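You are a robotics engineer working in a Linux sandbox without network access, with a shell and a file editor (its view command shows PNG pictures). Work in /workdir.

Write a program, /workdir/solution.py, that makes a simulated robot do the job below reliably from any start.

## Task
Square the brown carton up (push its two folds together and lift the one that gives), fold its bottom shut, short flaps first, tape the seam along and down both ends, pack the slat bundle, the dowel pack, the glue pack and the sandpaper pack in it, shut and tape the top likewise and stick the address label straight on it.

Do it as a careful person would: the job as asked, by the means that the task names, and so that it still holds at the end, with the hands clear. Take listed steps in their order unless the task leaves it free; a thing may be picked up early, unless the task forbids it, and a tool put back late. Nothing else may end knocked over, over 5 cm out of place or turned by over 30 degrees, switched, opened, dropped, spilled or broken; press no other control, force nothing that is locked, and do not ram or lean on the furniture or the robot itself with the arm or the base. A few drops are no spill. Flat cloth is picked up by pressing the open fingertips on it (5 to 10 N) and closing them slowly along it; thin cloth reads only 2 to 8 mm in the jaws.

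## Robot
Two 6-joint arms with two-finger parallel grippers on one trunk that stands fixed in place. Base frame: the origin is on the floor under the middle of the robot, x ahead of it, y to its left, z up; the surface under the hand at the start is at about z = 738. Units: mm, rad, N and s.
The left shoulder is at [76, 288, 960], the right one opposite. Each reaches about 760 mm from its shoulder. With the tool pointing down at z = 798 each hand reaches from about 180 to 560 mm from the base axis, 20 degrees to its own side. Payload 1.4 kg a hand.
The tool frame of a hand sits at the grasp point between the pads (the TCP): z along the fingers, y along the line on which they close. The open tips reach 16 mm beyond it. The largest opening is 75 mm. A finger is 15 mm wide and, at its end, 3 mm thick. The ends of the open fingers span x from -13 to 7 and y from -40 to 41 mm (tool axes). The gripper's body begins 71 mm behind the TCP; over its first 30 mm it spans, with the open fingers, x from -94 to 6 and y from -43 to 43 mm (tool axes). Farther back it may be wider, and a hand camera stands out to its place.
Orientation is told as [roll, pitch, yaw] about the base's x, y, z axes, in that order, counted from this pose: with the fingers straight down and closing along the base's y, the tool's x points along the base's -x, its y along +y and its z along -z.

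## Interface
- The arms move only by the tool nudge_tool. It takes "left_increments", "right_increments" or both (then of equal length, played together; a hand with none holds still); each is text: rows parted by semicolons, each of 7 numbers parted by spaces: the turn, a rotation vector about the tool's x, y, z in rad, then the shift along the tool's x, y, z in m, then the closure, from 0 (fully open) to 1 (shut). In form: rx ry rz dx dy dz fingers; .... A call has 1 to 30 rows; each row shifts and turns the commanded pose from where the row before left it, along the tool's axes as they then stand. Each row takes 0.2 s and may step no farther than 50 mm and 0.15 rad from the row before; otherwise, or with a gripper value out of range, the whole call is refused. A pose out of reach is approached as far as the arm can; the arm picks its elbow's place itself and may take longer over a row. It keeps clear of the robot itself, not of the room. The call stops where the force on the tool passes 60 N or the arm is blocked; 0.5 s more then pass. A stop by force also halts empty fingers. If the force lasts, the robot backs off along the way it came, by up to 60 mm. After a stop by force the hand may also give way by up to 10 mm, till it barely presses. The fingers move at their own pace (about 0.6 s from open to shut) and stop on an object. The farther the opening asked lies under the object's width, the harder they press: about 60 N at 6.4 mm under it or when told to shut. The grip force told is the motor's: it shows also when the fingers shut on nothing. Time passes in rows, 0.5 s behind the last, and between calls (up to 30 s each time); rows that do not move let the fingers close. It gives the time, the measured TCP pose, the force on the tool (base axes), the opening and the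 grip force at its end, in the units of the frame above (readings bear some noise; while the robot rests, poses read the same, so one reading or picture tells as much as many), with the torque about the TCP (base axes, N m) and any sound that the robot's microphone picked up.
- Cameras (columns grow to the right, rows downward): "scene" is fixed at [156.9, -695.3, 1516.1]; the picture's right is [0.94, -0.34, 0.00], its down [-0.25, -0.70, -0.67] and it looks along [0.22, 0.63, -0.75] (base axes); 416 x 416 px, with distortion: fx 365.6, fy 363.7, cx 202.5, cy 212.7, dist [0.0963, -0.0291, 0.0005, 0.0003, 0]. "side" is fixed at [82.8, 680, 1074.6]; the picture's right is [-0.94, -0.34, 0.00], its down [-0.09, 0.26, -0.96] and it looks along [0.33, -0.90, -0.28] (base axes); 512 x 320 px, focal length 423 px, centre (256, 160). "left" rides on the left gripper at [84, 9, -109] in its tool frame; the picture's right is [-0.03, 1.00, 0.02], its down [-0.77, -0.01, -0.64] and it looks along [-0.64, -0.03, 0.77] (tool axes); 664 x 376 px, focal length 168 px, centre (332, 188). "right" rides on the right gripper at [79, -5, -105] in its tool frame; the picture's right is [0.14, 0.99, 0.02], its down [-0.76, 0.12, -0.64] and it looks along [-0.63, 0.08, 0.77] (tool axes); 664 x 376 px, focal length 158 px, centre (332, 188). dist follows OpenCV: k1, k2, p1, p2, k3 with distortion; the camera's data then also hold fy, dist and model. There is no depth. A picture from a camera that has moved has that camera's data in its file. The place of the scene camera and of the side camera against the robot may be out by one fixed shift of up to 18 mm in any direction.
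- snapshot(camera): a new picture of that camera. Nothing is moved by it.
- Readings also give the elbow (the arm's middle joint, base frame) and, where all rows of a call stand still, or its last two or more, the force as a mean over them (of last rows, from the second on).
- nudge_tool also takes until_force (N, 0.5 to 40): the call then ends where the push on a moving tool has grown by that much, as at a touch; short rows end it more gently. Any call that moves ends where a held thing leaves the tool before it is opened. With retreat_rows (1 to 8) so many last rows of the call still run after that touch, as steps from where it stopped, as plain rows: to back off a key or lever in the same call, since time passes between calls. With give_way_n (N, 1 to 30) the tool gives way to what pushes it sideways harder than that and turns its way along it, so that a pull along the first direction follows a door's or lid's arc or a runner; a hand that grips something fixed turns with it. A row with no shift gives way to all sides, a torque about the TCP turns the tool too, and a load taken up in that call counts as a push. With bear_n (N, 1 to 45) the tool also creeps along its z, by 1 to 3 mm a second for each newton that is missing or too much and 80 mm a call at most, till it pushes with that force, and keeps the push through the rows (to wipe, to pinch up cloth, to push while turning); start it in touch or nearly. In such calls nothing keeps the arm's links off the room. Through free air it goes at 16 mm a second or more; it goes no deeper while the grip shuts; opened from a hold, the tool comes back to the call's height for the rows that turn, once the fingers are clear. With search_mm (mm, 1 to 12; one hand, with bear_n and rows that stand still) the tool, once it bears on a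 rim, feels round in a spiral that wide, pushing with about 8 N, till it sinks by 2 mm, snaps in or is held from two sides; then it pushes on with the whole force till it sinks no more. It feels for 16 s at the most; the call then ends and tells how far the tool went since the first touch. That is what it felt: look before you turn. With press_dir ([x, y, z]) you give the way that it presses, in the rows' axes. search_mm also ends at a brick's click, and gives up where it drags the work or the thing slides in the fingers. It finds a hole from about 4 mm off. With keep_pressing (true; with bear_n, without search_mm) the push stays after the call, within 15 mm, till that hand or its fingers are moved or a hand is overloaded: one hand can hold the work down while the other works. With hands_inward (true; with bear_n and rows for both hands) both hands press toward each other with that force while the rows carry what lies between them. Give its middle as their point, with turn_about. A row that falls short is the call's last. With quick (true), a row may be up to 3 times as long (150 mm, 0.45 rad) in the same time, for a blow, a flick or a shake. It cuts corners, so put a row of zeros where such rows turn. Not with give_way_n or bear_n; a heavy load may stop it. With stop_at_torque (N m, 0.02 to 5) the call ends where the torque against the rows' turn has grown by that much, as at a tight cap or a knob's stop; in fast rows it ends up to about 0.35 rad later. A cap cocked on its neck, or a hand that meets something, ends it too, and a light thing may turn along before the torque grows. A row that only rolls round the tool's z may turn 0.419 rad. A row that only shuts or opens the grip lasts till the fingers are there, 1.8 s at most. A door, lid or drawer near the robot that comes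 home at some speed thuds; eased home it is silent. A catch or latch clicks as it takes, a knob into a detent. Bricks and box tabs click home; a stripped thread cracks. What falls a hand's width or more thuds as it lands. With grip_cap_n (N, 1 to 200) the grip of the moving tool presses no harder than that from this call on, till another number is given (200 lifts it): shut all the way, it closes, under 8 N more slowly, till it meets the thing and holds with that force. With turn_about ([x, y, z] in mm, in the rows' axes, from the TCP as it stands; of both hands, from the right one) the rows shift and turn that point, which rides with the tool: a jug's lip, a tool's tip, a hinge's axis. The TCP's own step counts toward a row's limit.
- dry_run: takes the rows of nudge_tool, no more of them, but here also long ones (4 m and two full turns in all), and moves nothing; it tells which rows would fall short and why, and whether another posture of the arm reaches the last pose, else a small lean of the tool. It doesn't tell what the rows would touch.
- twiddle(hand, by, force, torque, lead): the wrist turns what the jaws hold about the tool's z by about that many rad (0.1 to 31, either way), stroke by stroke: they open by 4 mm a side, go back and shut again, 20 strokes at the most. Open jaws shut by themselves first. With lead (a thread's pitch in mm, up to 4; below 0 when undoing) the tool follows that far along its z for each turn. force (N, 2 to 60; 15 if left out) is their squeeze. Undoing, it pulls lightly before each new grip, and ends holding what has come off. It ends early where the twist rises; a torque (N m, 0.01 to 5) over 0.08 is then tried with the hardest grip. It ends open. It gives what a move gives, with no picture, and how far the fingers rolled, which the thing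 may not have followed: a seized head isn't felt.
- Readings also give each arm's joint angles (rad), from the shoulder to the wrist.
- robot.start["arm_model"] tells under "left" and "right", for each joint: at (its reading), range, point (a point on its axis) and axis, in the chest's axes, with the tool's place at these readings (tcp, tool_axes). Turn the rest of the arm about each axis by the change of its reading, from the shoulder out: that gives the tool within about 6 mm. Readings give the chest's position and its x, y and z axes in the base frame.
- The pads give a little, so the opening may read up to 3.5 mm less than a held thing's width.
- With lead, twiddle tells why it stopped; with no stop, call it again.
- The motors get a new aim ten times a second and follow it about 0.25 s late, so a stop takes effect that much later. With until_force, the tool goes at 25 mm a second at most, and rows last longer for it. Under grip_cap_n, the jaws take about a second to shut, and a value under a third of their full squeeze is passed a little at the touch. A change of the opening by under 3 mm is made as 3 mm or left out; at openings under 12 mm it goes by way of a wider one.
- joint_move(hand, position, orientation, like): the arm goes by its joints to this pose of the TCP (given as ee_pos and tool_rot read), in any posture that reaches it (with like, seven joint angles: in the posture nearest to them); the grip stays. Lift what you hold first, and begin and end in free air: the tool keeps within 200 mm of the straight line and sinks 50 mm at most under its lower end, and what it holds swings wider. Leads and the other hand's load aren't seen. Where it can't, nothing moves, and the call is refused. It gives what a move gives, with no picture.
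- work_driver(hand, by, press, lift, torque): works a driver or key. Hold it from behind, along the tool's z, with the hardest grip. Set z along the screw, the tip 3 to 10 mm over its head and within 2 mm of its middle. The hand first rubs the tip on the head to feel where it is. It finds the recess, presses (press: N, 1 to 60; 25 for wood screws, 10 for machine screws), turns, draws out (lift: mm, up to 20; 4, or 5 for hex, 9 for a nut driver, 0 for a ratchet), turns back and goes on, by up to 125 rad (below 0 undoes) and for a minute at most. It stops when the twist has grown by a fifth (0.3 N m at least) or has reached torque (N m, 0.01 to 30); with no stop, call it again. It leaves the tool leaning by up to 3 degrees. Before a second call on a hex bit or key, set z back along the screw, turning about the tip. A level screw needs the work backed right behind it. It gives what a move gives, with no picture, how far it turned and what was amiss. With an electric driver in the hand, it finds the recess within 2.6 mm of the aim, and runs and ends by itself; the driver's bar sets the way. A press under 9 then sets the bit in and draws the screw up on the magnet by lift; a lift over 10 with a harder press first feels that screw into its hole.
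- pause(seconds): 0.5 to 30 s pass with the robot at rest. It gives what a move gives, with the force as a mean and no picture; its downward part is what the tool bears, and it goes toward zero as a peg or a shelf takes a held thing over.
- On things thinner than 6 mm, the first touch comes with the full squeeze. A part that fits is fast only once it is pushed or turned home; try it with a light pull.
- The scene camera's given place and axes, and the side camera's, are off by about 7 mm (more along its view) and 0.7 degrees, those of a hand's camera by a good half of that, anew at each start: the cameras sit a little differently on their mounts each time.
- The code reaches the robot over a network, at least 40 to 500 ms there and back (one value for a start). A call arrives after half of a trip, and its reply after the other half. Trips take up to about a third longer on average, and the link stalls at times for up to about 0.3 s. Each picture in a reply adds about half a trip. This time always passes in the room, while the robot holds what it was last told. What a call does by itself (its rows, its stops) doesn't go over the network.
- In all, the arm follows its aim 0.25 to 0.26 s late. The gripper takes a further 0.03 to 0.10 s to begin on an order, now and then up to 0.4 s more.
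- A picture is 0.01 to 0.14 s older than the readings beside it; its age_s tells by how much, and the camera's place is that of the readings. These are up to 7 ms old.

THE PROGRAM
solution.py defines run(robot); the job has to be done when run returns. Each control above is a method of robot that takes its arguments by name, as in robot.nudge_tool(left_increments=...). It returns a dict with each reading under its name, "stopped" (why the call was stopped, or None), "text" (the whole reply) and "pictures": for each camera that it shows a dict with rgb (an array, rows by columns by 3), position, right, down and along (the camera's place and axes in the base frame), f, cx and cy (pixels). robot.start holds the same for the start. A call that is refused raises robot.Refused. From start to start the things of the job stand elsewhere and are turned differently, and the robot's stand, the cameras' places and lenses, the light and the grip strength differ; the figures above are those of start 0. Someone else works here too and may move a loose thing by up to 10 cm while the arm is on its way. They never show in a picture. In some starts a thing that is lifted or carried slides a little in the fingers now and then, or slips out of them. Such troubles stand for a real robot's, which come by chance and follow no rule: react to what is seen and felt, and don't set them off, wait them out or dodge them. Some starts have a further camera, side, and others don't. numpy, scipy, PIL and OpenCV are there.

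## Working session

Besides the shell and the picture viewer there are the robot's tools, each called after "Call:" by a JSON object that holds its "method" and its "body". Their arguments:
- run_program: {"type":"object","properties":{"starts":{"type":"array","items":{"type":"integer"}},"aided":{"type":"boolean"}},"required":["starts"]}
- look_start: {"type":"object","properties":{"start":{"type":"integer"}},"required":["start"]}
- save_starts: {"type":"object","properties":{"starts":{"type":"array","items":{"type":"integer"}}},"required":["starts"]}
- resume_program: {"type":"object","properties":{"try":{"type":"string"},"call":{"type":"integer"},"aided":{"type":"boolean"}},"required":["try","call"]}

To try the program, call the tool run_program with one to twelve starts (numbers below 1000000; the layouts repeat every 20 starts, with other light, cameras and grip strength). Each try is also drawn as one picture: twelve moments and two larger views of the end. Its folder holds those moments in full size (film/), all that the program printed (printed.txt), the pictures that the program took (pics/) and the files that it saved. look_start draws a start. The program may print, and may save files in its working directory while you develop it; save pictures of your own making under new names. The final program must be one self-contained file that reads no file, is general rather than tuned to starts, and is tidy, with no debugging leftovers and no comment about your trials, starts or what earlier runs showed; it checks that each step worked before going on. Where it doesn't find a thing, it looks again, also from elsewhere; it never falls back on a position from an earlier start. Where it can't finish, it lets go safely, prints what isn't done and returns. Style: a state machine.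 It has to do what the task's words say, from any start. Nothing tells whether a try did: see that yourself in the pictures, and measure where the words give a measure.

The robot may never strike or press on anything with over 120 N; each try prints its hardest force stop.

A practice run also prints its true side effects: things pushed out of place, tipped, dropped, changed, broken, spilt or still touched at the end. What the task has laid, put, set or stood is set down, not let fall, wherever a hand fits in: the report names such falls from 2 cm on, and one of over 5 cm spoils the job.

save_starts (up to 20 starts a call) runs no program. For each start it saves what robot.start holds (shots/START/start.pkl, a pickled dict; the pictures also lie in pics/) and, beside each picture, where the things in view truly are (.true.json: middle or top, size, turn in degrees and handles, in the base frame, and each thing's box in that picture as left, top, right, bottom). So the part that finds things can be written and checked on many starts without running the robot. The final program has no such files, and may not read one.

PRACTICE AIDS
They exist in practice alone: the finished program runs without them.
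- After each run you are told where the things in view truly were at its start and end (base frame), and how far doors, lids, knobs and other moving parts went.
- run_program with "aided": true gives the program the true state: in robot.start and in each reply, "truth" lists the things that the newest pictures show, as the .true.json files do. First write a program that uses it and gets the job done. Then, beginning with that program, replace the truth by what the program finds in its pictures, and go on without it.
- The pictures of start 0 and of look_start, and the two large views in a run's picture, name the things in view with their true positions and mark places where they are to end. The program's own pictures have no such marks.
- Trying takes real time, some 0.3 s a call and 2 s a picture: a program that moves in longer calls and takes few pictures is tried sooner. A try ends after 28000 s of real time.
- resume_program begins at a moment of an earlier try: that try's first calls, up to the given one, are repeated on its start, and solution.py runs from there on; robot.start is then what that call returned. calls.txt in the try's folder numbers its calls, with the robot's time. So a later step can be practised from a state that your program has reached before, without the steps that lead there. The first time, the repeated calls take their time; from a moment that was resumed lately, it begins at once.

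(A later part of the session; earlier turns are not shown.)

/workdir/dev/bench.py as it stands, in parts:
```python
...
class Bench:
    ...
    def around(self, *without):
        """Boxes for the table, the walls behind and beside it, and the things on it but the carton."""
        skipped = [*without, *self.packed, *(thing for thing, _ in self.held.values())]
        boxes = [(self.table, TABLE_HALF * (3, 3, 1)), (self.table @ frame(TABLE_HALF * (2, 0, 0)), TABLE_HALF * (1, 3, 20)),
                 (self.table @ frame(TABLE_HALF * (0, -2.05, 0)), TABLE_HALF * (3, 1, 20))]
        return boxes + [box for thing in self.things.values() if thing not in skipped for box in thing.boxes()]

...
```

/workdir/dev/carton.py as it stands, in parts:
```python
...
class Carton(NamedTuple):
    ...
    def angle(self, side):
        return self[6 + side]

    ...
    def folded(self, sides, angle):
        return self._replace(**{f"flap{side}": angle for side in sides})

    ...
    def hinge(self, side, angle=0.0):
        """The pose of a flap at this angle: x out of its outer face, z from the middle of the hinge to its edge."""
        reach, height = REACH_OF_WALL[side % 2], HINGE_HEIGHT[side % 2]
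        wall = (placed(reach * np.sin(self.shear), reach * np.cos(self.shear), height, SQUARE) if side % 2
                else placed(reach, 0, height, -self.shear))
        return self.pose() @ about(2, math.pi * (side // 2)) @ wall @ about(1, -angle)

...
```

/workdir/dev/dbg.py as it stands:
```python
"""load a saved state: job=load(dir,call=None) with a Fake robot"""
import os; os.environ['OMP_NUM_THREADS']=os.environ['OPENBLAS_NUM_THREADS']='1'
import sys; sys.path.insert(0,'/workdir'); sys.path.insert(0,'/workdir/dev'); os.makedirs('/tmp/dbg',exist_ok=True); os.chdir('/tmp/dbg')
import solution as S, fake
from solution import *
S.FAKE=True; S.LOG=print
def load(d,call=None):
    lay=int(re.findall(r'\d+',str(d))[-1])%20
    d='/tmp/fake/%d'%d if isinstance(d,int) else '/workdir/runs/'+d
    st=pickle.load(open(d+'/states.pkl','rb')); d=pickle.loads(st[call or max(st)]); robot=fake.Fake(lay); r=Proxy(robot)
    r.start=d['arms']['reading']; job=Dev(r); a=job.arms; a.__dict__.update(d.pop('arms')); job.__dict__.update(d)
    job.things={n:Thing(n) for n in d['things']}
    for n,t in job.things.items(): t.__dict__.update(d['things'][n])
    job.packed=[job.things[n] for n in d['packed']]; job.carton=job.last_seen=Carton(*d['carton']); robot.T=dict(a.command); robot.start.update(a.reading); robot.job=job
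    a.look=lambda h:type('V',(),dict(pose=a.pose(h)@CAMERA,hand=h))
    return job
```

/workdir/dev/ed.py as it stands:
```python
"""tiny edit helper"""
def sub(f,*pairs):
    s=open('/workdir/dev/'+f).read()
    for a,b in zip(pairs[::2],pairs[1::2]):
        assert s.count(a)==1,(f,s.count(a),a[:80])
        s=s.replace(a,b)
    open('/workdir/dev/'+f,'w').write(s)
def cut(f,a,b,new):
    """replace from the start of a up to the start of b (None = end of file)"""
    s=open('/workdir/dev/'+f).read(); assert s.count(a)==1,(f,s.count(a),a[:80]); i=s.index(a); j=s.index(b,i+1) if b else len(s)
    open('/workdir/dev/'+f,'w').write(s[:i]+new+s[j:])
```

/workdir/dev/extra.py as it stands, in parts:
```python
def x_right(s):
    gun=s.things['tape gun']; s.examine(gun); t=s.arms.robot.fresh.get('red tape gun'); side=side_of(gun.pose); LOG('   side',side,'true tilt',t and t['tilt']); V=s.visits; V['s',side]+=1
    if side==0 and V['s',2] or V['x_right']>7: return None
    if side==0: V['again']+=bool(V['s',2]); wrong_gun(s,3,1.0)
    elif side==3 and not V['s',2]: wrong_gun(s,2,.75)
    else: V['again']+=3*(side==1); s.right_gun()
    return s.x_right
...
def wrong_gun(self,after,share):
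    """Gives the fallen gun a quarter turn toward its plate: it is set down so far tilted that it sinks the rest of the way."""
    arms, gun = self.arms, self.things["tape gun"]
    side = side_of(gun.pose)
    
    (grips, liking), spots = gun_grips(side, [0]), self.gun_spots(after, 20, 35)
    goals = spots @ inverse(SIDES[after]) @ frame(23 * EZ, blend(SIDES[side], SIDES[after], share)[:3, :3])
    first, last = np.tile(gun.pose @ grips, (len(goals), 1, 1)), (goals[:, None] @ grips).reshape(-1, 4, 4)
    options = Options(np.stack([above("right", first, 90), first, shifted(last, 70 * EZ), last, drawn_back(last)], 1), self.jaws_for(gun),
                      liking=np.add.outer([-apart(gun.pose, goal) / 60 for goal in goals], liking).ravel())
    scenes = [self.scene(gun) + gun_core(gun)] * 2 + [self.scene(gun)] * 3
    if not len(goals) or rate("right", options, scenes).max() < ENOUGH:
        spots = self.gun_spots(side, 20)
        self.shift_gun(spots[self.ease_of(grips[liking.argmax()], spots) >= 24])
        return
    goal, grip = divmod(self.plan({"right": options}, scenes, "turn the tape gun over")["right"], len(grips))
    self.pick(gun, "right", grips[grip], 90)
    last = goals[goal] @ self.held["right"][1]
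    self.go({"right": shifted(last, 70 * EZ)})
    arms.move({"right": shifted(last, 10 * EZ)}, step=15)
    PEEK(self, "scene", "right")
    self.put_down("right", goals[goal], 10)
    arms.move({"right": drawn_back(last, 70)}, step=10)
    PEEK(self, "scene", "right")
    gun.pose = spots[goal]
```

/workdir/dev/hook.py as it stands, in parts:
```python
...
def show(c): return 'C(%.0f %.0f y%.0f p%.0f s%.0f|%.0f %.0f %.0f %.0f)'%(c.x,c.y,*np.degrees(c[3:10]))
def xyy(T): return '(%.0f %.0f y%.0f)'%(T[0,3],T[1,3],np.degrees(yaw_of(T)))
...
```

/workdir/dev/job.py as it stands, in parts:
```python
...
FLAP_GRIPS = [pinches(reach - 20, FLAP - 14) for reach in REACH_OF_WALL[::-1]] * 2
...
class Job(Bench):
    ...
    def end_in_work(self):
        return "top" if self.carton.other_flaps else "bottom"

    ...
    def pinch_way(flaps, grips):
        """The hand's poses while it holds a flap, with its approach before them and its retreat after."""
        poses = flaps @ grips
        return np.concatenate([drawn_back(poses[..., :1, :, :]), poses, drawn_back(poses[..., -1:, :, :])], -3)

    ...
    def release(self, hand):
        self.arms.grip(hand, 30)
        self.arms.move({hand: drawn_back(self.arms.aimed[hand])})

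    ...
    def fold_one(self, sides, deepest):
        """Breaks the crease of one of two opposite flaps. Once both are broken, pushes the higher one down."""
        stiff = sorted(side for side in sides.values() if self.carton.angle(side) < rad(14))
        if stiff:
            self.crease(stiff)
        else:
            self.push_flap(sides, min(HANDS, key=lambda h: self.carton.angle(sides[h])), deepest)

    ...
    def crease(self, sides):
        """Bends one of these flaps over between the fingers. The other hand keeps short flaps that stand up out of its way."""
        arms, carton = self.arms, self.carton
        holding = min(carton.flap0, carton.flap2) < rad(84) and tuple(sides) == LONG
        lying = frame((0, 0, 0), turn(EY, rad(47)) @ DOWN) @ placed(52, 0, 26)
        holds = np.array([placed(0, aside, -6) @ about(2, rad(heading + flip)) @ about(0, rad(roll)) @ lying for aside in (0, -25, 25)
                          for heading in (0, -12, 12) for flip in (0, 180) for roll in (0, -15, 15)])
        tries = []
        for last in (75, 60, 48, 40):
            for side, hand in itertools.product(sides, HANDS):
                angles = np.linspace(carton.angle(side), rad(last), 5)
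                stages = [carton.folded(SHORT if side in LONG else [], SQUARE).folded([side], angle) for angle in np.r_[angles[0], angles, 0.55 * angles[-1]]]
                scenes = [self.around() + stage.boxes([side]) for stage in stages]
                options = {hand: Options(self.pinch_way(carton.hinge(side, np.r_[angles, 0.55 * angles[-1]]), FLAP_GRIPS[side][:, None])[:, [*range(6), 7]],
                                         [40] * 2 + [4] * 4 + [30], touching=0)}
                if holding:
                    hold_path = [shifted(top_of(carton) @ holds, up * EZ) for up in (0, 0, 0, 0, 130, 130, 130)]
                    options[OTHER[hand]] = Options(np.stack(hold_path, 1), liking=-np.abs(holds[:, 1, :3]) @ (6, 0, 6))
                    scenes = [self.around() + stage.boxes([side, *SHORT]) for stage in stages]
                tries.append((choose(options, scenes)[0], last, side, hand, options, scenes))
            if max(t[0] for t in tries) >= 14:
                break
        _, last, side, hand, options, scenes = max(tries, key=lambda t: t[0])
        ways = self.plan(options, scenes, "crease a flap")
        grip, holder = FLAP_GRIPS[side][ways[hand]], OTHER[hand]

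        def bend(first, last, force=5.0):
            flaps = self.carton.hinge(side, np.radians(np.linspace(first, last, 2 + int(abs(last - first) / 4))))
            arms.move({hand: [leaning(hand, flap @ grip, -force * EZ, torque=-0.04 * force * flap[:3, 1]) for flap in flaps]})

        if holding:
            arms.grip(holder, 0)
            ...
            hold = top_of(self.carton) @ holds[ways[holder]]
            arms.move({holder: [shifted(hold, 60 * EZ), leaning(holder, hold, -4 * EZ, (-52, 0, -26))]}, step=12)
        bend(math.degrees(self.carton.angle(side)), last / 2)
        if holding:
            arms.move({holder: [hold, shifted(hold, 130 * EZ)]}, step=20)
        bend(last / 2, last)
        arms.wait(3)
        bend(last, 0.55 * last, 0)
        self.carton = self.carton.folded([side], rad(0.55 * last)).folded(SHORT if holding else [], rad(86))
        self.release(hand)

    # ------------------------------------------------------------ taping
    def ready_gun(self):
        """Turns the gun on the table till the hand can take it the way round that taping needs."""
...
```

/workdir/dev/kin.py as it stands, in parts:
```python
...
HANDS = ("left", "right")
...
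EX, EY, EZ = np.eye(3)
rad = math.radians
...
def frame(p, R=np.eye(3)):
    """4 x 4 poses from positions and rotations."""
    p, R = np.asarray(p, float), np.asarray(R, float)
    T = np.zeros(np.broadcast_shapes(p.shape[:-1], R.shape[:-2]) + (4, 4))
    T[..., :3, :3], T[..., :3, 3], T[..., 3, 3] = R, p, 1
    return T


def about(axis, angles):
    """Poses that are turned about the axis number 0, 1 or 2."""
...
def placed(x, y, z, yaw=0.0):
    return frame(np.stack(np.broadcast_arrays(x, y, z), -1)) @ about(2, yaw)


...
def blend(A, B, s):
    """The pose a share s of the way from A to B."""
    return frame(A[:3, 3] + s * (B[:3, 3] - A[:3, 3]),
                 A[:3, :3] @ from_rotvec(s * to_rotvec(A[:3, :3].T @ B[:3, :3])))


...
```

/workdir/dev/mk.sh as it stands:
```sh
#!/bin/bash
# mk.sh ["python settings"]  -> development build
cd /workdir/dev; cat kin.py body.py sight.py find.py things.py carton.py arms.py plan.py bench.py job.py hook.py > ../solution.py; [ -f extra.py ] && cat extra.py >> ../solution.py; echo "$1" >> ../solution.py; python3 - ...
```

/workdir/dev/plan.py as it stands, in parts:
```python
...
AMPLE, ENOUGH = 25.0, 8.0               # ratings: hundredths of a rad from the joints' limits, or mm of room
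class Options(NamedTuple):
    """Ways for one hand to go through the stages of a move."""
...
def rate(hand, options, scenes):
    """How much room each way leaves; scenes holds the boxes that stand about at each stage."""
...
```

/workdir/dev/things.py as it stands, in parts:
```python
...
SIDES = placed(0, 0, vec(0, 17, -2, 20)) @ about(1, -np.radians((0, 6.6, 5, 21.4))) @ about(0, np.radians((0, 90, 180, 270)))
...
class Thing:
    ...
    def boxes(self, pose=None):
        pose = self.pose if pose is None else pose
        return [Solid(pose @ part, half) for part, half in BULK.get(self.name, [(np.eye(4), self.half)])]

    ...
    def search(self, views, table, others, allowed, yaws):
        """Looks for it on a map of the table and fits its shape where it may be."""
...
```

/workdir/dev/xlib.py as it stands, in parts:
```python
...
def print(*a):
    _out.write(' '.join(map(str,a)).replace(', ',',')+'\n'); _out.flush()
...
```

Call:
{"method": "run_program", "body": {"starts": [118,12], "aided": true}}

```text
start 118: the program ran to its end; ended at 400 s after 208 calls; force stops 0; side effects: none; picture: runs/080_start118/film.png
truly, at the start (base frame, mm): brown carton middle [313.0, -82.0, 738.0], turned -69.0 degrees; slat bundle middle [371.0, 151.0, 747.0], turned -11.0 degrees; brown carton inside top [271.0, -98.0, 824.0], turned -69.0 degrees; dowel pack middle [588.0, 211.0, 752.0], turned 19.0 degrees; glue pack middle [579.0, -119.0, 753.0], turned 175.0 degrees; sandpaper pack middle [370.0, 251.0, 748.0], turned -121.0 degrees; address label middle [584.0, -389.0, 811.0], turned -97.0 degrees; brown carton back wall middle [375.0, -240.0, 747.0], turned to 178.0 degrees (shut 90.0, open 0.0); brown carton back top flap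 middle [462.0, -206.0, 747.0], turned to 0.0 degrees (shut 90.0, open 0.0); brown carton back bottom flap middle [288.0, -274.0, 747.0], turned to 0.0 degrees (shut 90.0, open 0.0); brown carton left wall middle [300.0, -49.0, 744.0], turned to 2.0 degrees (shut 90.0, open 0.0); brown carton front top flap middle [400.0, -48.0, 738.0], turned to 0.0 degrees (shut 90.0, open 0.0); brown carton front bottom flap middle [226.0, -116.0, 738.0], turned to 0.0 degrees (shut 90.0, open 0.0); brown carton left top flap middle [384.0, -16.0, 744.0], turned to 0.0 degrees (shut 90.0, open 0.0); brown carton right bottom flap middle [304.0, -305.0, 741.0], turned to -0.0 degrees (shut 90.0, open 0.0); brown carton left bottom flap middle [216.0, -82.0, 744.0], turned to 0.0 degrees (shut 90.0, open 0.0)
truly, at the end (base frame, mm): brown carton middle [374.0, 90.0, 738.0], turned -93.0 degrees; slat bundle middle [259.0, 379.0, 747.0], turned 80.0 degrees; brown carton inside top [329.0, 92.0, 824.0], turned -93.0 degrees; dowel pack middle [462.0, 417.0, 752.0], turned 80.0 degrees; glue pack middle [222.0, -640.0, 753.0], turned 100.0 degrees; sandpaper pack middle [361.0, 441.0, 748.0], turned -100.0 degrees; address label middle [584.0, -389.0, 811.0], turned -97.0 degrees; red tape gun middle [325.0, -498.0, 765.0], turned 12.0 degrees; label feeder middle [609.0, -393.0, 773.0], turned -97.0 degrees; brown carton right bottom flap middle [274.0, -111.0, 741.0], turned to -0.0 degrees (shut 90.0, open 0.0); brown carton left top flap middle [465.0, 120.0, 744.0], turned to 0.0 degrees (shut 90.0, open 0.0); brown carton right top flap middle [454.0, -119.0, 741.0], turned to -0.0 degrees (shut 90.0, open 0.0); brown carton left wall middle [376.0, 125.0, 744.0], turned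 to 2.0 degrees (shut 90.0, open 0.0); brown carton back wall middle [366.0, -80.0, 747.0], turned to 178.0 degrees (shut 90.0, open 0.0); brown carton back bottom flap middle [272.0, -76.0, 747.0], turned to 0.0 degrees (shut 90.0, open 0.0); brown carton back top flap middle [460.0, -84.0, 747.0], turned to 0.0 degrees (shut 90.0, open 0.0)
truly, parts that move: brown carton back wall turns from 90 (shut) to 0 (open) degrees: 178 at the start, 178 to 178 on the way, 178 at the end; brown carton back top flap turns from 90 (shut) to 0 (open) degrees: 0 at the start, 0 to 0 on the way, 0 at the end; brown carton back bottom flap turns from 90 (shut) to 0 (open) degrees: 0 at the start, 0 to 0 on the way, 0 at the end; brown carton left wall turns from 90 (shut) to 0 (open) degrees: 2 at the start, 2 to 2 on the way, 2 at the end; brown carton front top flap turns from 90 (shut) to 0 (open) degrees: 0 at the start, 0 to 0 on the way, 0 at the end; brown carton front bottom flap turns from 90 (shut) to 0 (open) degrees: 0 at the start, 0 to 0 on the way, 0 at the end; brown carton left top flap turns from 90 (shut) to 0 (open) degrees: 0 at the start, 0 to 0 on the way, 0 at the end; brown carton right bottom flap turns from 90 (shut) to 0 (open) degrees: -0 at the start, -0 to -0 on the way, -0 at the end

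start 12: the program ran to its end; ended at 466 s after 203 calls; force stops 0; side effects: none; picture: runs/080_start12/film.png
truly, at the start (base frame, mm): brown carton middle [439.0, -19.0, 733.0], turned -77.0 degrees; slat bundle middle [536.0, 250.0, 743.0], turned 13.0 degrees; brown carton inside top [395.0, -29.0, 819.0], turned -77.0 degrees; dowel pack middle [442.0, 365.0, 747.0], turned 151.0 degrees; glue pack middle [664.0, 61.0, 748.0], turned -7.0 degrees; sandpaper pack middle [597.0, 364.0, 743.0], turned -3.0 degrees; address label middle [686.0, -184.0, 806.0], turned -77.0 degrees; brown carton front bottom flap middle [347.0, -40.0, 733.0], turned to 0.0 degrees (shut 90.0, open 0.0); brown carton left bottom flap middle [343.0, -5.0, 740.0], turned to 0.0 degrees (shut 90.0, open 0.0); brown carton back bottom flap middle [385.0, -206.0, 742.0], turned to 0.0 degrees (shut 90.0, open 0.0); brown carton left wall middle [431.0, 15.0, 740.0], turned to 2.0 degrees (shut 90.0, open 0.0); brown carton right bottom flap middle [397.0, -239.0, 736.0], turned to -0.0 degrees (shut 90.0, open 0.0); brown carton back wall middle [477.0, -185.0, 742.0], turned to 178.0 degrees (shut 90.0, open 0.0); brown carton right wall middle [485.0, -220.0, 736.0], turned to 2.0 degrees (shut 90.0, open 0.0); brown carton left top flap middle [518.0, 35.0, 740.0], turned to 0.0 degrees (shut 90.0, open 0.0); brown carton front top flap middle [530.0, 2.0, 733.0], turned to 0.0 degrees (shut 90.0, open 0.0)
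truly, at the end (base frame, mm): brown carton middle [387.0, 85.0, 733.0], turned -90.0 degrees; slat bundle middle [342.0, 477.0, 743.0], turned 60.0 degrees; brown carton inside top [342.0, 85.0, 819.0], turned -90.0 degrees; dowel pack middle [423.0, 398.0, 747.0], turned 180.0 degrees; glue pack middle [544.0, 457.0, 748.0], turned 100.0 degrees; sandpaper pack middle [581.0, 320.0, 743.0], turned 80.0 degrees; address label middle [686.0, -184.0, 806.0], turned -77.0 degrees; red tape gun middle [522.0, -422.0, 760.0], turned 7.0 degrees; label feeder middle [712.0, -178.0, 768.0], turned -77.0 degrees; brown carton back top flap middle [480.0, -85.0, 742.0], turned to 0.0 degrees (shut 90.0, open 0.0); brown carton right wall middle [386.0, -120.0, 736.0], turned to 2.0 degrees (shut 90.0, open 0.0); brown carton back wall middle [386.0, -85.0, 742.0], turned to 178.0 degrees (shut 90.0, open 0.0); brown carton right bottom flap middle [296.0, -119.0, 736.0], turned to -0.0 degrees (shut 90.0, open 0.0); brown carton left top flap middle [477.0, 120.0, 740.0], turned to 0.0 degrees (shut 90.0, open 0.0); brown carton back bottom flap middle [292.0, -84.0, 742.0], turned to 0.0 degrees (shut 90.0, open 0.0); brown carton left wall middle [387.0, 120.0, 740.0], turned to 2.0 degrees (shut 90.0, open 0.0)
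truly, parts that move: brown carton front bottom flap turns from 90 (shut) to 0 (open) degrees: 0 at the start, 0 to 0 on the way, 0 at the end; brown carton left bottom flap turns from 90 (shut) to 0 (open) degrees: 0 at the start, 0 to 0 on the way, 0 at the end; brown carton back bottom flap turns from 90 (shut) to 0 (open) degrees: 0 at the start, 0 to 0 on the way, 0 at the end; brown carton left wall turns from 90 (shut) to 0 (open) degrees: 2 at the start, 2 to 2 on the way, 2 at the end; brown carton right bottom flap turns from 90 (shut) to 0 (open) degrees: -0 at the start, -0 to -0 on the way, -0 at the end; brown carton back wall turns from 90 (shut) to 0 (open) degrees: 178 at the start, 178 to 178 on the way, 178 at the end; brown carton right wall turns from 90 (shut) to 0 (open) degrees: 2 at the start, 2 to 2 on the way, 2 at the end; brown carton left top flap turns from 90 (shut) to 0 (open) degrees: 0 at the start, 0 to 0 on the way, 0 at the end
```

```bash
cd /workdir/dev && python3 - <<'E'
from ed import *
sub('extra.py',"frame(23 * EZ, blend(SIDES[side], SIDES[after], share)[:3, :3])","(frame(23 * EZ, blend(SIDES[side], SIDES[after], share)[:3, :3]) if side else placed(0,0,33)@about(0,rad(-90)))")
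sub('arms.py','''        stopped, short_row = self.reading["stopped"], re.search(r"out of reach.*?(\\d+)", self.reading["text"])
''','''        moving = any(track[0] is not track[-1] for track in tracks.values())
        stopped, short_row = self.reading["stopped"], moving and re.search(r"out of reach.*?(\\d+)", self.reading["text"])
''')
E
./mk.sh "TROUBLES=2"; python3 fake.py 18 12 6 3;  grep -h -E 'dropped|side' /tmp/fake/{18,12,6,3}/out.txt | cut -c1-10 | tr -d '\n '
```

```text
12 == x_right call 120 t 0 cpu 9 lim 0 DONE
18 == x_right call 136 t 0 cpu 11 lim 0 DONE
6 == x_right call 121 t 0 cpu 11 lim 0 DONE
3 == x_right call 123 t 0 cpu 11 lim 0 DONE
side0side3side3side2side3side0side0side3side2side3side0side0side3side2side3side0side0side3side2side3side0
```

Call:
{"method": "run_program", "body": {"starts": [12,3], "aided": true}}

```text
start 12: the program ran to its end; ended at 444 s after 190 calls; force stops 0; side effects: none; picture: runs/081_start12/film.png
truly, at the start (base frame, mm): brown carton middle [439.0, -19.0, 733.0], turned -77.0 degrees; slat bundle middle [536.0, 250.0, 743.0], turned 13.0 degrees; brown carton inside top [395.0, -29.0, 819.0], turned -77.0 degrees; dowel pack middle [442.0, 365.0, 747.0], turned 151.0 degrees; glue pack middle [664.0, 61.0, 748.0], turned -7.0 degrees; sandpaper pack middle [597.0, 364.0, 743.0], turned -3.0 degrees; address label middle [686.0, -184.0, 806.0], turned -77.0 degrees; brown carton front bottom flap middle [347.0, -40.0, 733.0], turned to 0.0 degrees (shut 90.0, open 0.0); brown carton left bottom flap middle [343.0, -5.0, 740.0], turned to 0.0 degrees (shut 90.0, open 0.0); brown carton back bottom flap middle [385.0, -206.0, 742.0], turned to 0.0 degrees (shut 90.0, open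 0.0); brown carton left wall middle [431.0, 15.0, 740.0], turned to 2.0 degrees (shut 90.0, open 0.0); brown carton right bottom flap middle [397.0, -239.0, 736.0], turned to -0.0 degrees (shut 90.0, open 0.0); brown carton back wall middle [477.0, -185.0, 742.0], turned to 178.0 degrees (shut 90.0, open 0.0); brown carton right wall middle [485.0, -220.0, 736.0], turned to 2.0 degrees (shut 90.0, open 0.0); brown carton left top flap middle [518.0, 35.0, 740.0], turned to 0.0 degrees (shut 90.0, open 0.0); brown carton front top flap middle [530.0, 2.0, 733.0], turned to 0.0 degrees (shut 90.0, open 0.0)
truly, at the end (base frame, mm): brown carton middle [389.0, 83.0, 733.0], turned -90.0 degrees; slat bundle middle [260.0, 458.0, 743.0], turned 100.0 degrees; brown carton inside top [344.0, 83.0, 819.0], turned -90.0 degrees; dowel pack middle [383.0, 397.0, 747.0], turned 179.0 degrees; glue pack middle [502.0, 438.0, 748.0], turned 80.0 degrees; sandpaper pack middle [581.0, 356.0, 743.0], turned 80.0 degrees; address label middle [686.0, -184.0, 806.0], turned -77.0 degrees; red tape gun middle [545.0, -548.0, 760.0], turned -124.0 degrees; brown carton left top flap middle [479.0, 117.0, 740.0], turned to 0.0 degrees (shut 90.0, open 0.0); brown carton left wall middle [389.0, 118.0, 740.0], turned to 2.0 degrees (shut 90.0, open 0.0); brown carton front top flap middle [483.0, 82.0, 733.0], turned to 0.0 degrees (shut 90.0, open 0.0); brown carton left bottom flap middle [299.0, 119.0, 740.0], turned to 0.0 degrees (shut 90.0, open 0.0); brown carton front bottom flap middle [295.0, 83.0, 733.0], turned to 0.0 degrees (shut 90.0, open 0.0); brown carton right top flap middle [477.0, -123.0, 736.0], turned to -0.0 degrees (shut 90.0, open 0.0)
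truly, parts that move: brown carton front bottom flap turns from 90 (shut) to 0 (open) degrees: 0 at the start, 0 to 0 on the way, 0 at the end; brown carton left bottom flap turns from 90 (shut) to 0 (open) degrees: 0 at the start, 0 to 0 on the way, 0 at the end; brown carton back bottom flap turns from 90 (shut) to 0 (open) degrees: 0 at the start, 0 to 0 on the way, 0 at the end; brown carton left wall turns from 90 (shut) to 0 (open) degrees: 2 at the start, 2 to 2 on the way, 2 at the end; brown carton right bottom flap turns from 90 (shut) to 0 (open) degrees: -0 at the start, -0 to -0 on the way, -0 at the end; brown carton back wall turns from 90 (shut) to 0 (open) degrees: 178 at the start, 178 to 178 on the way, 178 at the end; brown carton right wall turns from 90 (shut) to 0 (open) degrees: 2 at the start, 2 to 2 on the way, 2 at the end; brown carton left top flap turns from 90 (shut) to 0 (open) degrees: 0 at the start, 0 to 0 on the way, 0 at the end

start 3: the program ran to its end; ended at 347 s after 184 calls; force stops 0; side effects: none; picture: runs/081_start3/film.png
truly, at the start (base frame, mm): brown carton middle [406.0, 112.0, 752.0], turned -59.0 degrees; slat bundle middle [263.0, 341.0, 761.0], turned 94.0 degrees; brown carton inside top [368.0, 88.0, 838.0], turned -59.0 degrees; dowel pack middle [347.0, 347.0, 765.0], turned 50.0 degrees; glue pack middle [472.0, 388.0, 766.0], turned 159.0 degrees; sandpaper pack middle [640.0, 223.0, 761.0], turned -51.0 degrees; address label middle [659.0, -269.0, 825.0], turned -102.0 degrees; brown carton front bottom flap middle [326.0, 63.0, 752.0], turned to 0.0 degrees (shut 90.0, open 0.0); brown carton left bottom flap middle [311.0, 95.0, 758.0], turned to 0.0 degrees (shut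 90.0, open 0.0); brown carton back bottom flap middle [415.0, -82.0, 761.0], turned to 0.0 degrees (shut 90.0, open 0.0); brown carton left top flap middle [465.0, 189.0, 758.0], turned to 0.0 degrees (shut 90.0, open 0.0); brown carton left wall middle [388.0, 142.0, 758.0], turned to 2.0 degrees (shut 90.0, open 0.0); brown carton front top flap middle [487.0, 161.0, 752.0], turned to 0.0 degrees (shut 90.0, open 0.0); brown carton back wall middle [495.0, -33.0, 761.0], turned to 178.0 degrees (shut 90.0, open 0.0); brown carton back top flap middle [575.0, 16.0, 761.0], turned to 0.0 degrees (shut 90.0, open 0.0); red tape gun middle [421.0, -314.0, 779.0], turned -31.0 degrees
truly, at the end (base frame, mm): brown carton middle [351.0, 166.0, 752.0], turned -89.0 degrees; slat bundle middle [278.0, 490.0, 761.0], turned 0.0 degrees; brown carton inside top [306.0, 166.0, 838.0], turned -89.0 degrees; dowel pack middle [264.0, 559.0, 765.0], turned 0.0 degrees; glue pack middle [521.0, 397.0, 766.0], turned 100.0 degrees; sandpaper pack middle [561.0, 261.0, 761.0], turned -80.0 degrees; address label middle [659.0, -269.0, 825.0], turned -102.0 degrees; brown carton left top flap middle [440.0, 202.0, 758.0], turned to 0.0 degrees (shut 90.0, open 0.0); red tape gun middle [494.0, -501.0, 779.0], turned -113.0 degrees; brown carton front top flap middle [445.0, 167.0, 752.0], turned to 0.0 degrees (shut 90.0, open 0.0); brown carton left wall middle [351.0, 202.0, 758.0], turned to 2.0 degrees (shut 90.0, open 0.0); carton leaflet middle [816.0, 142.0, 882.0], turned -92.0 degrees; brown carton back top flap middle [446.0, -2.0, 761.0], turned to 0.0 degrees (shut 90.0, open 0.0); brown carton left bottom flap middle [261.0, 201.0, 758.0], turned to 0.0 degrees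 (shut 90.0, open 0.0); brown carton front bottom flap middle [257.0, 165.0, 752.0], turned to 0.0 degrees (shut 90.0, open 0.0); brown carton back wall middle [353.0, -3.0, 761.0], turned to 178.0 degrees (shut 90.0, open 0.0)
truly, parts that move: brown carton front bottom flap turns from 90 (shut) to 0 (open) degrees: 0 at the start, 0 to 0 on the way, 0 at the end; brown carton left bottom flap turns from 90 (shut) to 0 (open) degrees: 0 at the start, 0 to 0 on the way, 0 at the end; brown carton back bottom flap turns from 90 (shut) to 0 (open) degrees: 0 at the start, 0 to 0 on the way, 0 at the end; brown carton left top flap turns from 90 (shut) to 0 (open) degrees: 0 at the start, 0 to 0 on the way, 0 at the end; brown carton left wall turns from 90 (shut) to 0 (open) degrees: 2 at the start, 2 to 2 on the way, 2 at the end; brown carton front top flap turns from 90 (shut) to 0 (open) degrees: 0 at the start, 0 to 0 on the way, 0 at the end; brown carton back wall turns from 90 (shut) to 0 (open) degrees: 178 at the start, 178 to 178 on the way, 178 at the end; brown carton back top flap turns from 90 (shut) to 0 (open) degrees: 0 at the start, 0 to 0 on the way, 0 at the end
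```

```bash
cd /workdir/runs; for r in 081_start*; do sed -n '/== x_right/,$p' $r/out.txt | grep -E 'plan|side|TROUBLE' | sed -E 's/ r az.*//; s/the tape gun//; s/true tilt /t/; s/plan//; s/side /S/; s/ +/ /g' | cut -c1-100 | tr '\n' ';'; echo; done
```

```text
 S0 t0; 98 turn over 41; S3 t90; 123 turn over 51; S2 t174; 148 turn over 43; S3 t90; 169 turn over 51; S0 t0;
 S0 t0; 99 turn over 39; S3 t90; 120 turn over 53; S2 t176; 141 turn over 50; S3 t90; 162 turn over 52; S0 t0;
```

```bash
cd /workdir/dev && mv extra.py old/extra_gun.py && ./mk.sh "TROUBLES=4"
sed -n '/== square/,/TROUBLE/p' ../runs/073_start111/out.txt | cut -c1-150 | head -24; cat > k1.py <<'E'
from dbg import *
job=load('073_start111',177); c=job.carton; print(show(c),xyy(job.places['work']),[(n,xyy(t.pose)) for n,t in job.things.items()])
for side in (0,2):
  for hand in HANDS:
    for last in (75,40):
        angles=np.linspace(c.angle(side),rad(last),5); stages=[c.folded([side],a) for a in np.r_[angles[0],angles,.55*angles[-1]]]
        o=Options(job.pinch_way(c.hinge(side,np.r_[angles,.55*angles[-1]]),FLAP_GRIPS[side][:,None])[:,[*range(6),7]],[40]*2+[4]*4+[30],touching=0)
        sc=[job.around()+s.boxes([side]) for s in stages]; r=rate(hand,o,sc); print(side,hand,last,'%.0f'%r.max(),'no carton %.0f'%rate(hand,o,[job.around()]*7).max(),'no around %.0f'%rate(hand,o,[s.boxes([side]) for s in stages]).max())
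E
python3 k1.py
```

```text
== square call 97 t 211 cpu 57
   102 glance C(375 -3 y-89 p90 s87|2 0 -2 0) q0.64
   129 inspect C(377 24 y-89 p90 s38|1 2 -1 0) q0.49
   134 glance C(378 26 y-89 p90 s39|2 1 -2 1) q0.66
   144 inspect C(377 84 y-89 p90 s-0|2 -2 -1 -0) q0.68
== square call 144 t 299 cpu 61
== stand_up call 144 t 299 cpu 61
   145 plan move the carton 27 l az-32 tilt65 cam[4 9 -2]
   150 glance C(378 84 y-89 p90 s-1|1 -3 -0 -3) q0.49
   160 inspect C(364 6 y-66 p0 s13|-1 -7 -2 -0) q0.70
== stand_up call 160 t 336 cpu 64
== fold_short call 160 t 336 cpu 64
   161 plan crease a flap 26 r az12 tilt45 cam[-7 -1 -7]
   165 glance C(361 6 y-65 p0 s13|-2 -7 -1 7) q0.68
   177 inspect C(363 9 y-65 p0 s12|24 -10 0 8) q0.67
== stand_up call 177 t 371 cpu 67
== fold_short call 177 t 371 cpu 67
TROUBLE 177 fold_short there is no room to crease a flap 3 fold_one>crease>plan>plan
C(363 9 y-65 p0 s12|24 -10 0 8) (380 -10 y-65) [('tape gun', '(424 -557 y68)'), ('label', '(632 -484 y-11)'), ('leaflet', '(678 -182 y4)'), ('dowel pack', '(542 299 y80)'), ('glue pack', '(241 299 y-80)'), ('sandpaper pack', '(521 399 y160)'), ('slat bundle', '(342 399 y-0)')]
0 left 75 -0 no carton 27 no around -0
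0 left 40 27 no carton 27 no around 27
0 right 75 -1 no carton 26 no around -1
0 right 40 27 no carton 27 no around 27
2 left 75 -8 no carton -8 no around -8
2 left 40 -0 no carton 18 no around -0
2 right 75 -0 no carton 26 no around -0
2 right 40 3 no carton 27 no around 3
```

```bash
cd /workdir/dev && grep -h -B3 'plan crease' ../runs/07[013]_start*/out.txt | grep -o 'inspect C([^)]*)' | sed -E 's/inspect C\(//; s/[yps|)]/ /g' > /tmp/cr.txt; cat > k2.py <<'E'
from dbg import *
from multiprocessing import Pool
job=load('073_start111',177)
def best(c,sides,lasts=(75,60,48,40,33)):
    out=[]
    for last in lasts:
        r=[]
        for side,hand in itertools.product(sides,HANDS):
            angles=np.linspace(c.angle(side),rad(last),5); stages=[c.folded([side],a) for a in np.r_[angles[0],angles,.55*angles[-1]]]
            o=Options(job.pinch_way(c.hinge(side,np.r_[angles,.55*angles[-1]]),FLAP_GRIPS[side][:,None])[:,[*range(6),7]],[40]*2+[4]*4+[30],touching=0)
            r.append(rate(hand,o,[job.around()+s.boxes([side]) for s in stages]).max())
        out.append(max(r))
    return np.array(out)
A=np.loadtxt('/tmp/cr.txt'); A=A[(A[:,5]<50)]; print(len(A),'mean',A.mean(0),'sd',A.std(0),'min',A.min(0),'max',A.max(0))
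c=job.carton
for name,k in [('same',{}),('s0',dict(shear=0)),('f3=0',dict(flap3=0)),('work',dict(x=380,y=-10)),('x400',dict(x=400,y=-10)),('y-30',dict(x=380,y=-35)),('yaw-55',dict(yaw=rad(-55))),('yaw-75',dict(yaw=rad(-75))),('yaw-88',dict(yaw=rad(-88))),('s-12',dict(shear=rad(-12)))]: print(name,best(c._replace(**k),[2]))
E
python3 k2.py
```

```text
91 mean [374 -1 -66 0 4 8 -7 2 -0] sd [8 19 2 0 6 11 2 11 4] min [350 -89 -70 0 -8 -3 -12 -3 -27] max [411 49 -62 0 17 27 1 89 5]
same [-0 -0 -0 3 21]
s0 [-1 -1 21 27 27]
f3=0 [-2 -0 21 21 21]
work [-0 -0 3 5 21]
x400 [-0 -0 -0 5 21]
y-30 [-0 -0 18 18 22]
yaw-55 [-0 -0 19 19 23]
yaw-75 [-0 -0 -0 3 21]
yaw-88 [-0 -0 10 23 26]
s-12 [-1 -1 26 27 27]
```

```bash
cd /workdir/dev && python3 - <<'E'
from ed import *
sub('job.py','''        stiff = sorted(side for side in sides.values() if self.carton.angle(side) < rad(14))
        if stiff:
            self.crease(stiff)
        else:
''','''        stiff = sorted(side for side in sides.values() if self.carton.angle(side) < rad(14) and self.visits[self.end_in_work(), side] < 2)
        if not (stiff and self.crease(stiff)):
''','for last in (75, 60, 48, 40):','for last in (75, 60, 48, 40, 33):',
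'''        _, last, side, hand, options, scenes = max(tries, key=lambda t: t[0])
''','''        score, last, side, hand, options, scenes = max(tries, key=lambda t: t[0])
        if score < ENOUGH:
            return False
''','''rad(86))
        self.release(hand)
''','''rad(86))
        self.visits[self.end_in_work(), side] += 1
        self.release(hand)
        return True
''','''Bends one of these flaps over between the fingers. The other hand keeps short flaps that stand up out of its way.''','''Bends one of these flaps over between the fingers, if there is room. The other hand keeps short flaps that stand up out of its way.''')
E
cat sq.py | cut -c1-300; grep -c 'slipped off the fold' ../runs/07[013]_start*/out.txt | grep -v ':0'; grep -E 'square|TROUBLE' ../runs/073_start103/out.txt | head -9 | cut -c1-100
```

```text
import glob,re,sys,numpy as np
for d in sorted(glob.glob('/workdir/runs/0*')):
    if d[14:17]<sys.argv[1] or not glob.glob(d+'/moves.txt'): continue
    O=open(d+'/out.txt').read().split('\n'); st=[(l.split()[1],int(l.split()[3])) for l in O if l.startswith('==')]+[('',9999)]
    M=[(int(l.split()[0]),l) for l in open(d+'/moves.txt')]
    for (n,a),(_,b) in zip(st,st[1:]):
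        if n!='square': continue
        R=[]
        for c,l in M:
            v=[np.array(x.split(),float) for x in re.findall(r'\[([^]]*)\]',l)]
            if a<c<=min(b,a+24) and len(v)==6: R.append(v)
        R=[v for v in R if np.linalg.norm(v[0]-v[3])<425 and v[0][2]<14]
        if len(R)<4 or np.linalg.norm(R[0][0]-R[0][3])<390: continue
        print(d[14:].replace('_start',' '),'z %.0f %.0f'%(R[1][0][2],R[1][3][2]),' '.join('%.0f/%.0f/%.0f'%(np.linalg.norm(v[0]-v[3]),v[3][2],-v[5][1]) for v in R[1:]),'FAIL' if any('TROUBLE %d '%b in l for l in O) else '')
../runs/071_start86/out.txt:2
../runs/073_start103/out.txt:3
../runs/073_start108/out.txt:2
../runs/073_start113/out.txt:1
== square call 95 t 238 cpu 61
TROUBLE 107 square the right fingers have slipped off the fold 38 open_folds>raise_to>let_down
== square call 114 t 279 cpu 63
TROUBLE 124 square the right fingers have slipped off the fold 38 open_folds>raise_to>let_down
== square call 131 t 309 cpu 64
TROUBLE 141 square the right fingers have slipped off the fold 38 open_folds>raise_to>let_down
== square call 148 t 339 cpu 65
== square call 194 t 441 cpu 68
```

```bash
cd /workdir/dev; ls -la; wc -l kin.py body.py sight.py find.py things.py carton.py arms.py plan.py bench.py job.py hook.py; cat mk.sh final.sh fk.sh
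```

```text
total 724
drwxr-xr-x 3 agent agent  4096 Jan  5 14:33 .
drwxr-xr-x 9 agent agent  4096 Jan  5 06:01 ..
-rwxr-xr-x 1 agent agent   488 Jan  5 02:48 a.sh
-rw-r--r-- 1 agent agent  6844 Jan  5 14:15 arms.py
-rw-r--r-- 1 agent agent 24657 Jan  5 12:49 bench.py
-rw-r--r-- 1 agent agent 22079 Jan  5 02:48 bench_059.bak
-rw-r--r-- 1 agent agent 23949 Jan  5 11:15 bench_073.bak
-rw-r--r-- 1 agent agent  5868 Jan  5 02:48 body.py
-rwxr-xr-x 1 agent agent   110 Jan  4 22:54 c.sh
-rw-r--r-- 1 agent agent  1580 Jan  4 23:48 c1.py
-rw-r--r-- 1 agent agent   872 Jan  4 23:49 c2.py
-rw-r--r-- 1 agent agent  1191 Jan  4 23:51 c3.py
-rw-r--r-- 1 agent agent  1191 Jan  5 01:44 c4.py
-rw-r--r-- 1 agent agent  7640 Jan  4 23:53 cal.pkl
-rw-r--r-- 1 agent agent  5215 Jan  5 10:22 carton.py
-rw-r--r-- 1 agent agent  1960 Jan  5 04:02 cb.py
-rw-r--r-- 1 agent agent   810 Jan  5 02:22 cd.py
-rw-r--r-- 1 agent agent   288 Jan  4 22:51 cmd.py
-rw-r--r-- 1 agent agent  1106 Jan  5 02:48 dbg.py
-rw-r--r-- 1 agent agent  2499 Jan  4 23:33 design.py
-rw-r--r-- 1 agent agent   525 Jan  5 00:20 ed.py
-rw-r--r-- 1 agent agent  1667 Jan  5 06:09 f1.py
-rw-r--r-- 1 agent agent  1354 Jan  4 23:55 f2.py
-rw-r--r-- 1 agent agent  2803 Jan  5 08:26 fake.py
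-rwxr-xr-x 1 agent agent   336 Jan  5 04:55 final.sh
-rw-r--r-- 1 agent agent  9105 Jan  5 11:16 find.py
-rwxr-xr-x 1 agent agent   264 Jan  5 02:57 fk.sh
-rw-r--r-- 1 agent agent 41492 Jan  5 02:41 found.pkl
-rw-r--r-- 1 agent agent   676 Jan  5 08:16 fv.py
-rw-r--r-- 1 agent agent  1217 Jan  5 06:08 g1.py
-rw-r--r-- 1 agent agent  1063 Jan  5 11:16 g2.py
-rw-r--r-- 1 agent agent   602 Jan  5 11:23 g3.py
-rw-r--r-- 1 agent agent  1261 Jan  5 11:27 g4.py
-rw-r--r-- 1 agent agent  7169 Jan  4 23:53 gauge.pkl
-rw-r--r-- 1 agent agent  1032 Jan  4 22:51 gun.py
-rw-r--r-- 1 agent agent 12444 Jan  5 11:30 hook.py
-rw-r--r-- 1 agent agent 53573 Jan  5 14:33 job.py
-rw-r--r-- 1 agent agent 36806 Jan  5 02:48 job_059.bak
-rw-r--r-- 1 agent agent 49895 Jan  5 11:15 job_073.bak
-rw-r--r-- 1 agent agent   731 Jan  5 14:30 k1.py
-rw-r--r-- 1 agent agent  1100 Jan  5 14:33 k2.py
-rw-r--r-- 1 agent agent  6104 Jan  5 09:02 kin.py
-rw-r--r-- 1 agent agent 73476 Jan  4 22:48 lay.pkl
-rw-r--r-- 1 agent agent  1459 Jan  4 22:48 lay.py
-rw-r--r-- 1 agent agent  1608 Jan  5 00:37 lk.py
-rw-r--r-- 1 agent agent   399 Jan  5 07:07 lv.py
-rwxr-xr-x 1 agent agent   134 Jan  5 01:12 m.sh
-rw-r--r-- 1 agent agent   922 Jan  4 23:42 m1.py
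-rw-r--r-- 1 agent agent   440 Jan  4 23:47 m2.py
-rwxr-xr-x 1 agent agent   310 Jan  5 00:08 mk.sh
-rwxr-xr-x 1 agent agent   114 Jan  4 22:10 mkx.sh
-rwxr-xr-x 1 agent agent   436 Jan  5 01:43 o.sh
drwxr-xr-x 2 agent agent  4096 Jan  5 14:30 old
-rw-r--r-- 1 agent agent  1083 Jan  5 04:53 pf.py
-rw-r--r-- 1 agent agent   568 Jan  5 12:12 pk.py
-rw-r--r-- 1 agent agent  4231 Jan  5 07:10 plan.py
-rwxr-xr-x 1 agent agent   367 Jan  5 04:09 r.sh
-rw-r--r-- 1 agent agent  1072 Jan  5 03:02 rb.py
-rw-r--r-- 1 agent agent  1816 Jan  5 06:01 sets.py
-rw-r--r-- 1 agent agent  1415 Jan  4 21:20 sheet.py
-rw-r--r-- 1 agent agent 10273 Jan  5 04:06 sight.py
-rw-r--r-- 1 agent agent  9994 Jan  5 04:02 sight_060.bak
-rw-r--r-- 1 agent agent  1052 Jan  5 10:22 smoke.py
-rw-r--r-- 1 agent agent   950 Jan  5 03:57 sq.py
-rw-r--r-- 1 agent agent   697 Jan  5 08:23 st.py
-rw-r--r-- 1 agent agent   847 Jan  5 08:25 su.py
-rw-r--r-- 1 agent agent  2271 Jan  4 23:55 sv.py
-rw-r--r-- 1 agent agent  2051 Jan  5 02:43 t2.py
-rw-r--r-- 1 agent agent   844 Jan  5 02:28 t3.py
-rw-r--r-- 1 agent agent  1069 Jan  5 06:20 t4.py
-rw-r--r-- 1 agent agent  1412 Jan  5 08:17 t5.py
-rw-r--r-- 1 agent agent  6767 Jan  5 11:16 things.py
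-rw-r--r-- 1 agent agent  6130 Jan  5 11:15 things_073.bak
-rw-r--r-- 1 agent agent  1561 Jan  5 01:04 top.py
-rw-r--r-- 1 agent agent   972 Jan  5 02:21 tp.py
-rw-r--r-- 1 agent agent   871 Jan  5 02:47 tq.py
-rw-r--r-- 1 agent agent   959 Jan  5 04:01 ve.py
-rw-r--r-- 1 agent agent  1967 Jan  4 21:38 viz.py
-rw-r--r-- 1 agent agent   494 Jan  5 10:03 w1.py
-rw-r--r-- 1 agent agent  1186 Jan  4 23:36 x1.py
-rw-r--r-- 1 agent agent  2317 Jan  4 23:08 x_flip1.py
-rw-r--r-- 1 agent agent  2839 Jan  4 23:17 x_flip2.py
-rw-r--r-- 1 agent agent  1993 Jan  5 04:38 x_pad.py
-rw-r--r-- 1 agent agent 14109 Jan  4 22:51 xlib.py
   171 kin.py
   111 body.py
   176 sight.py
   154 find.py
   103 things.py
   105 carton.py
   139 arms.py
    72 plan.py
   416 bench.py
   910 job.py
   159 hook.py
  2516 total
#!/bin/bash
# mk.sh ["python settings"]  -> development build
cd /workdir/dev; cat kin.py body.py sight.py find.py things.py carton.py arms.py plan.py bench.py job.py hook.py > ../solution.py; [ -f extra.py ] && cat extra.py >> ../solution.py; echo "$1" >> ../solution.py; python3 -m py_compile ../solution.py
#!/bin/bash
# final.sh -> clean solution.py
cd /workdir/dev; cat kin.py body.py sight.py find.py things.py carton.py arms.py plan.py bench.py job.py | grep -v -E '^\s*(LOG|PEEK|TROUBLE|NOTE\.append)\(' > ../solution.py; python3 -m py_compile ../solution.py; grep -n -E 'LOG|PEEK|NOTE|TRUE_|TROUBLE' ../solution.py; wc -l ../solution.py
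#!/bin/bash
cd /workdir/dev; python3 fake.py $* | grep -v 'lim 0 DONE'; cat /tmp/fake/*/out.txt | grep ' plan ' | sed -E 's/.*plan //; s/ [lr] az.*//' | awk '{v=$NF; $NF=""; n[$0]++; if(!($0 in m)||v<m[$0])m[$0]=v} END{for(k in n)printf "%s%d/%d; ", k,n[k],m[k]}'
```

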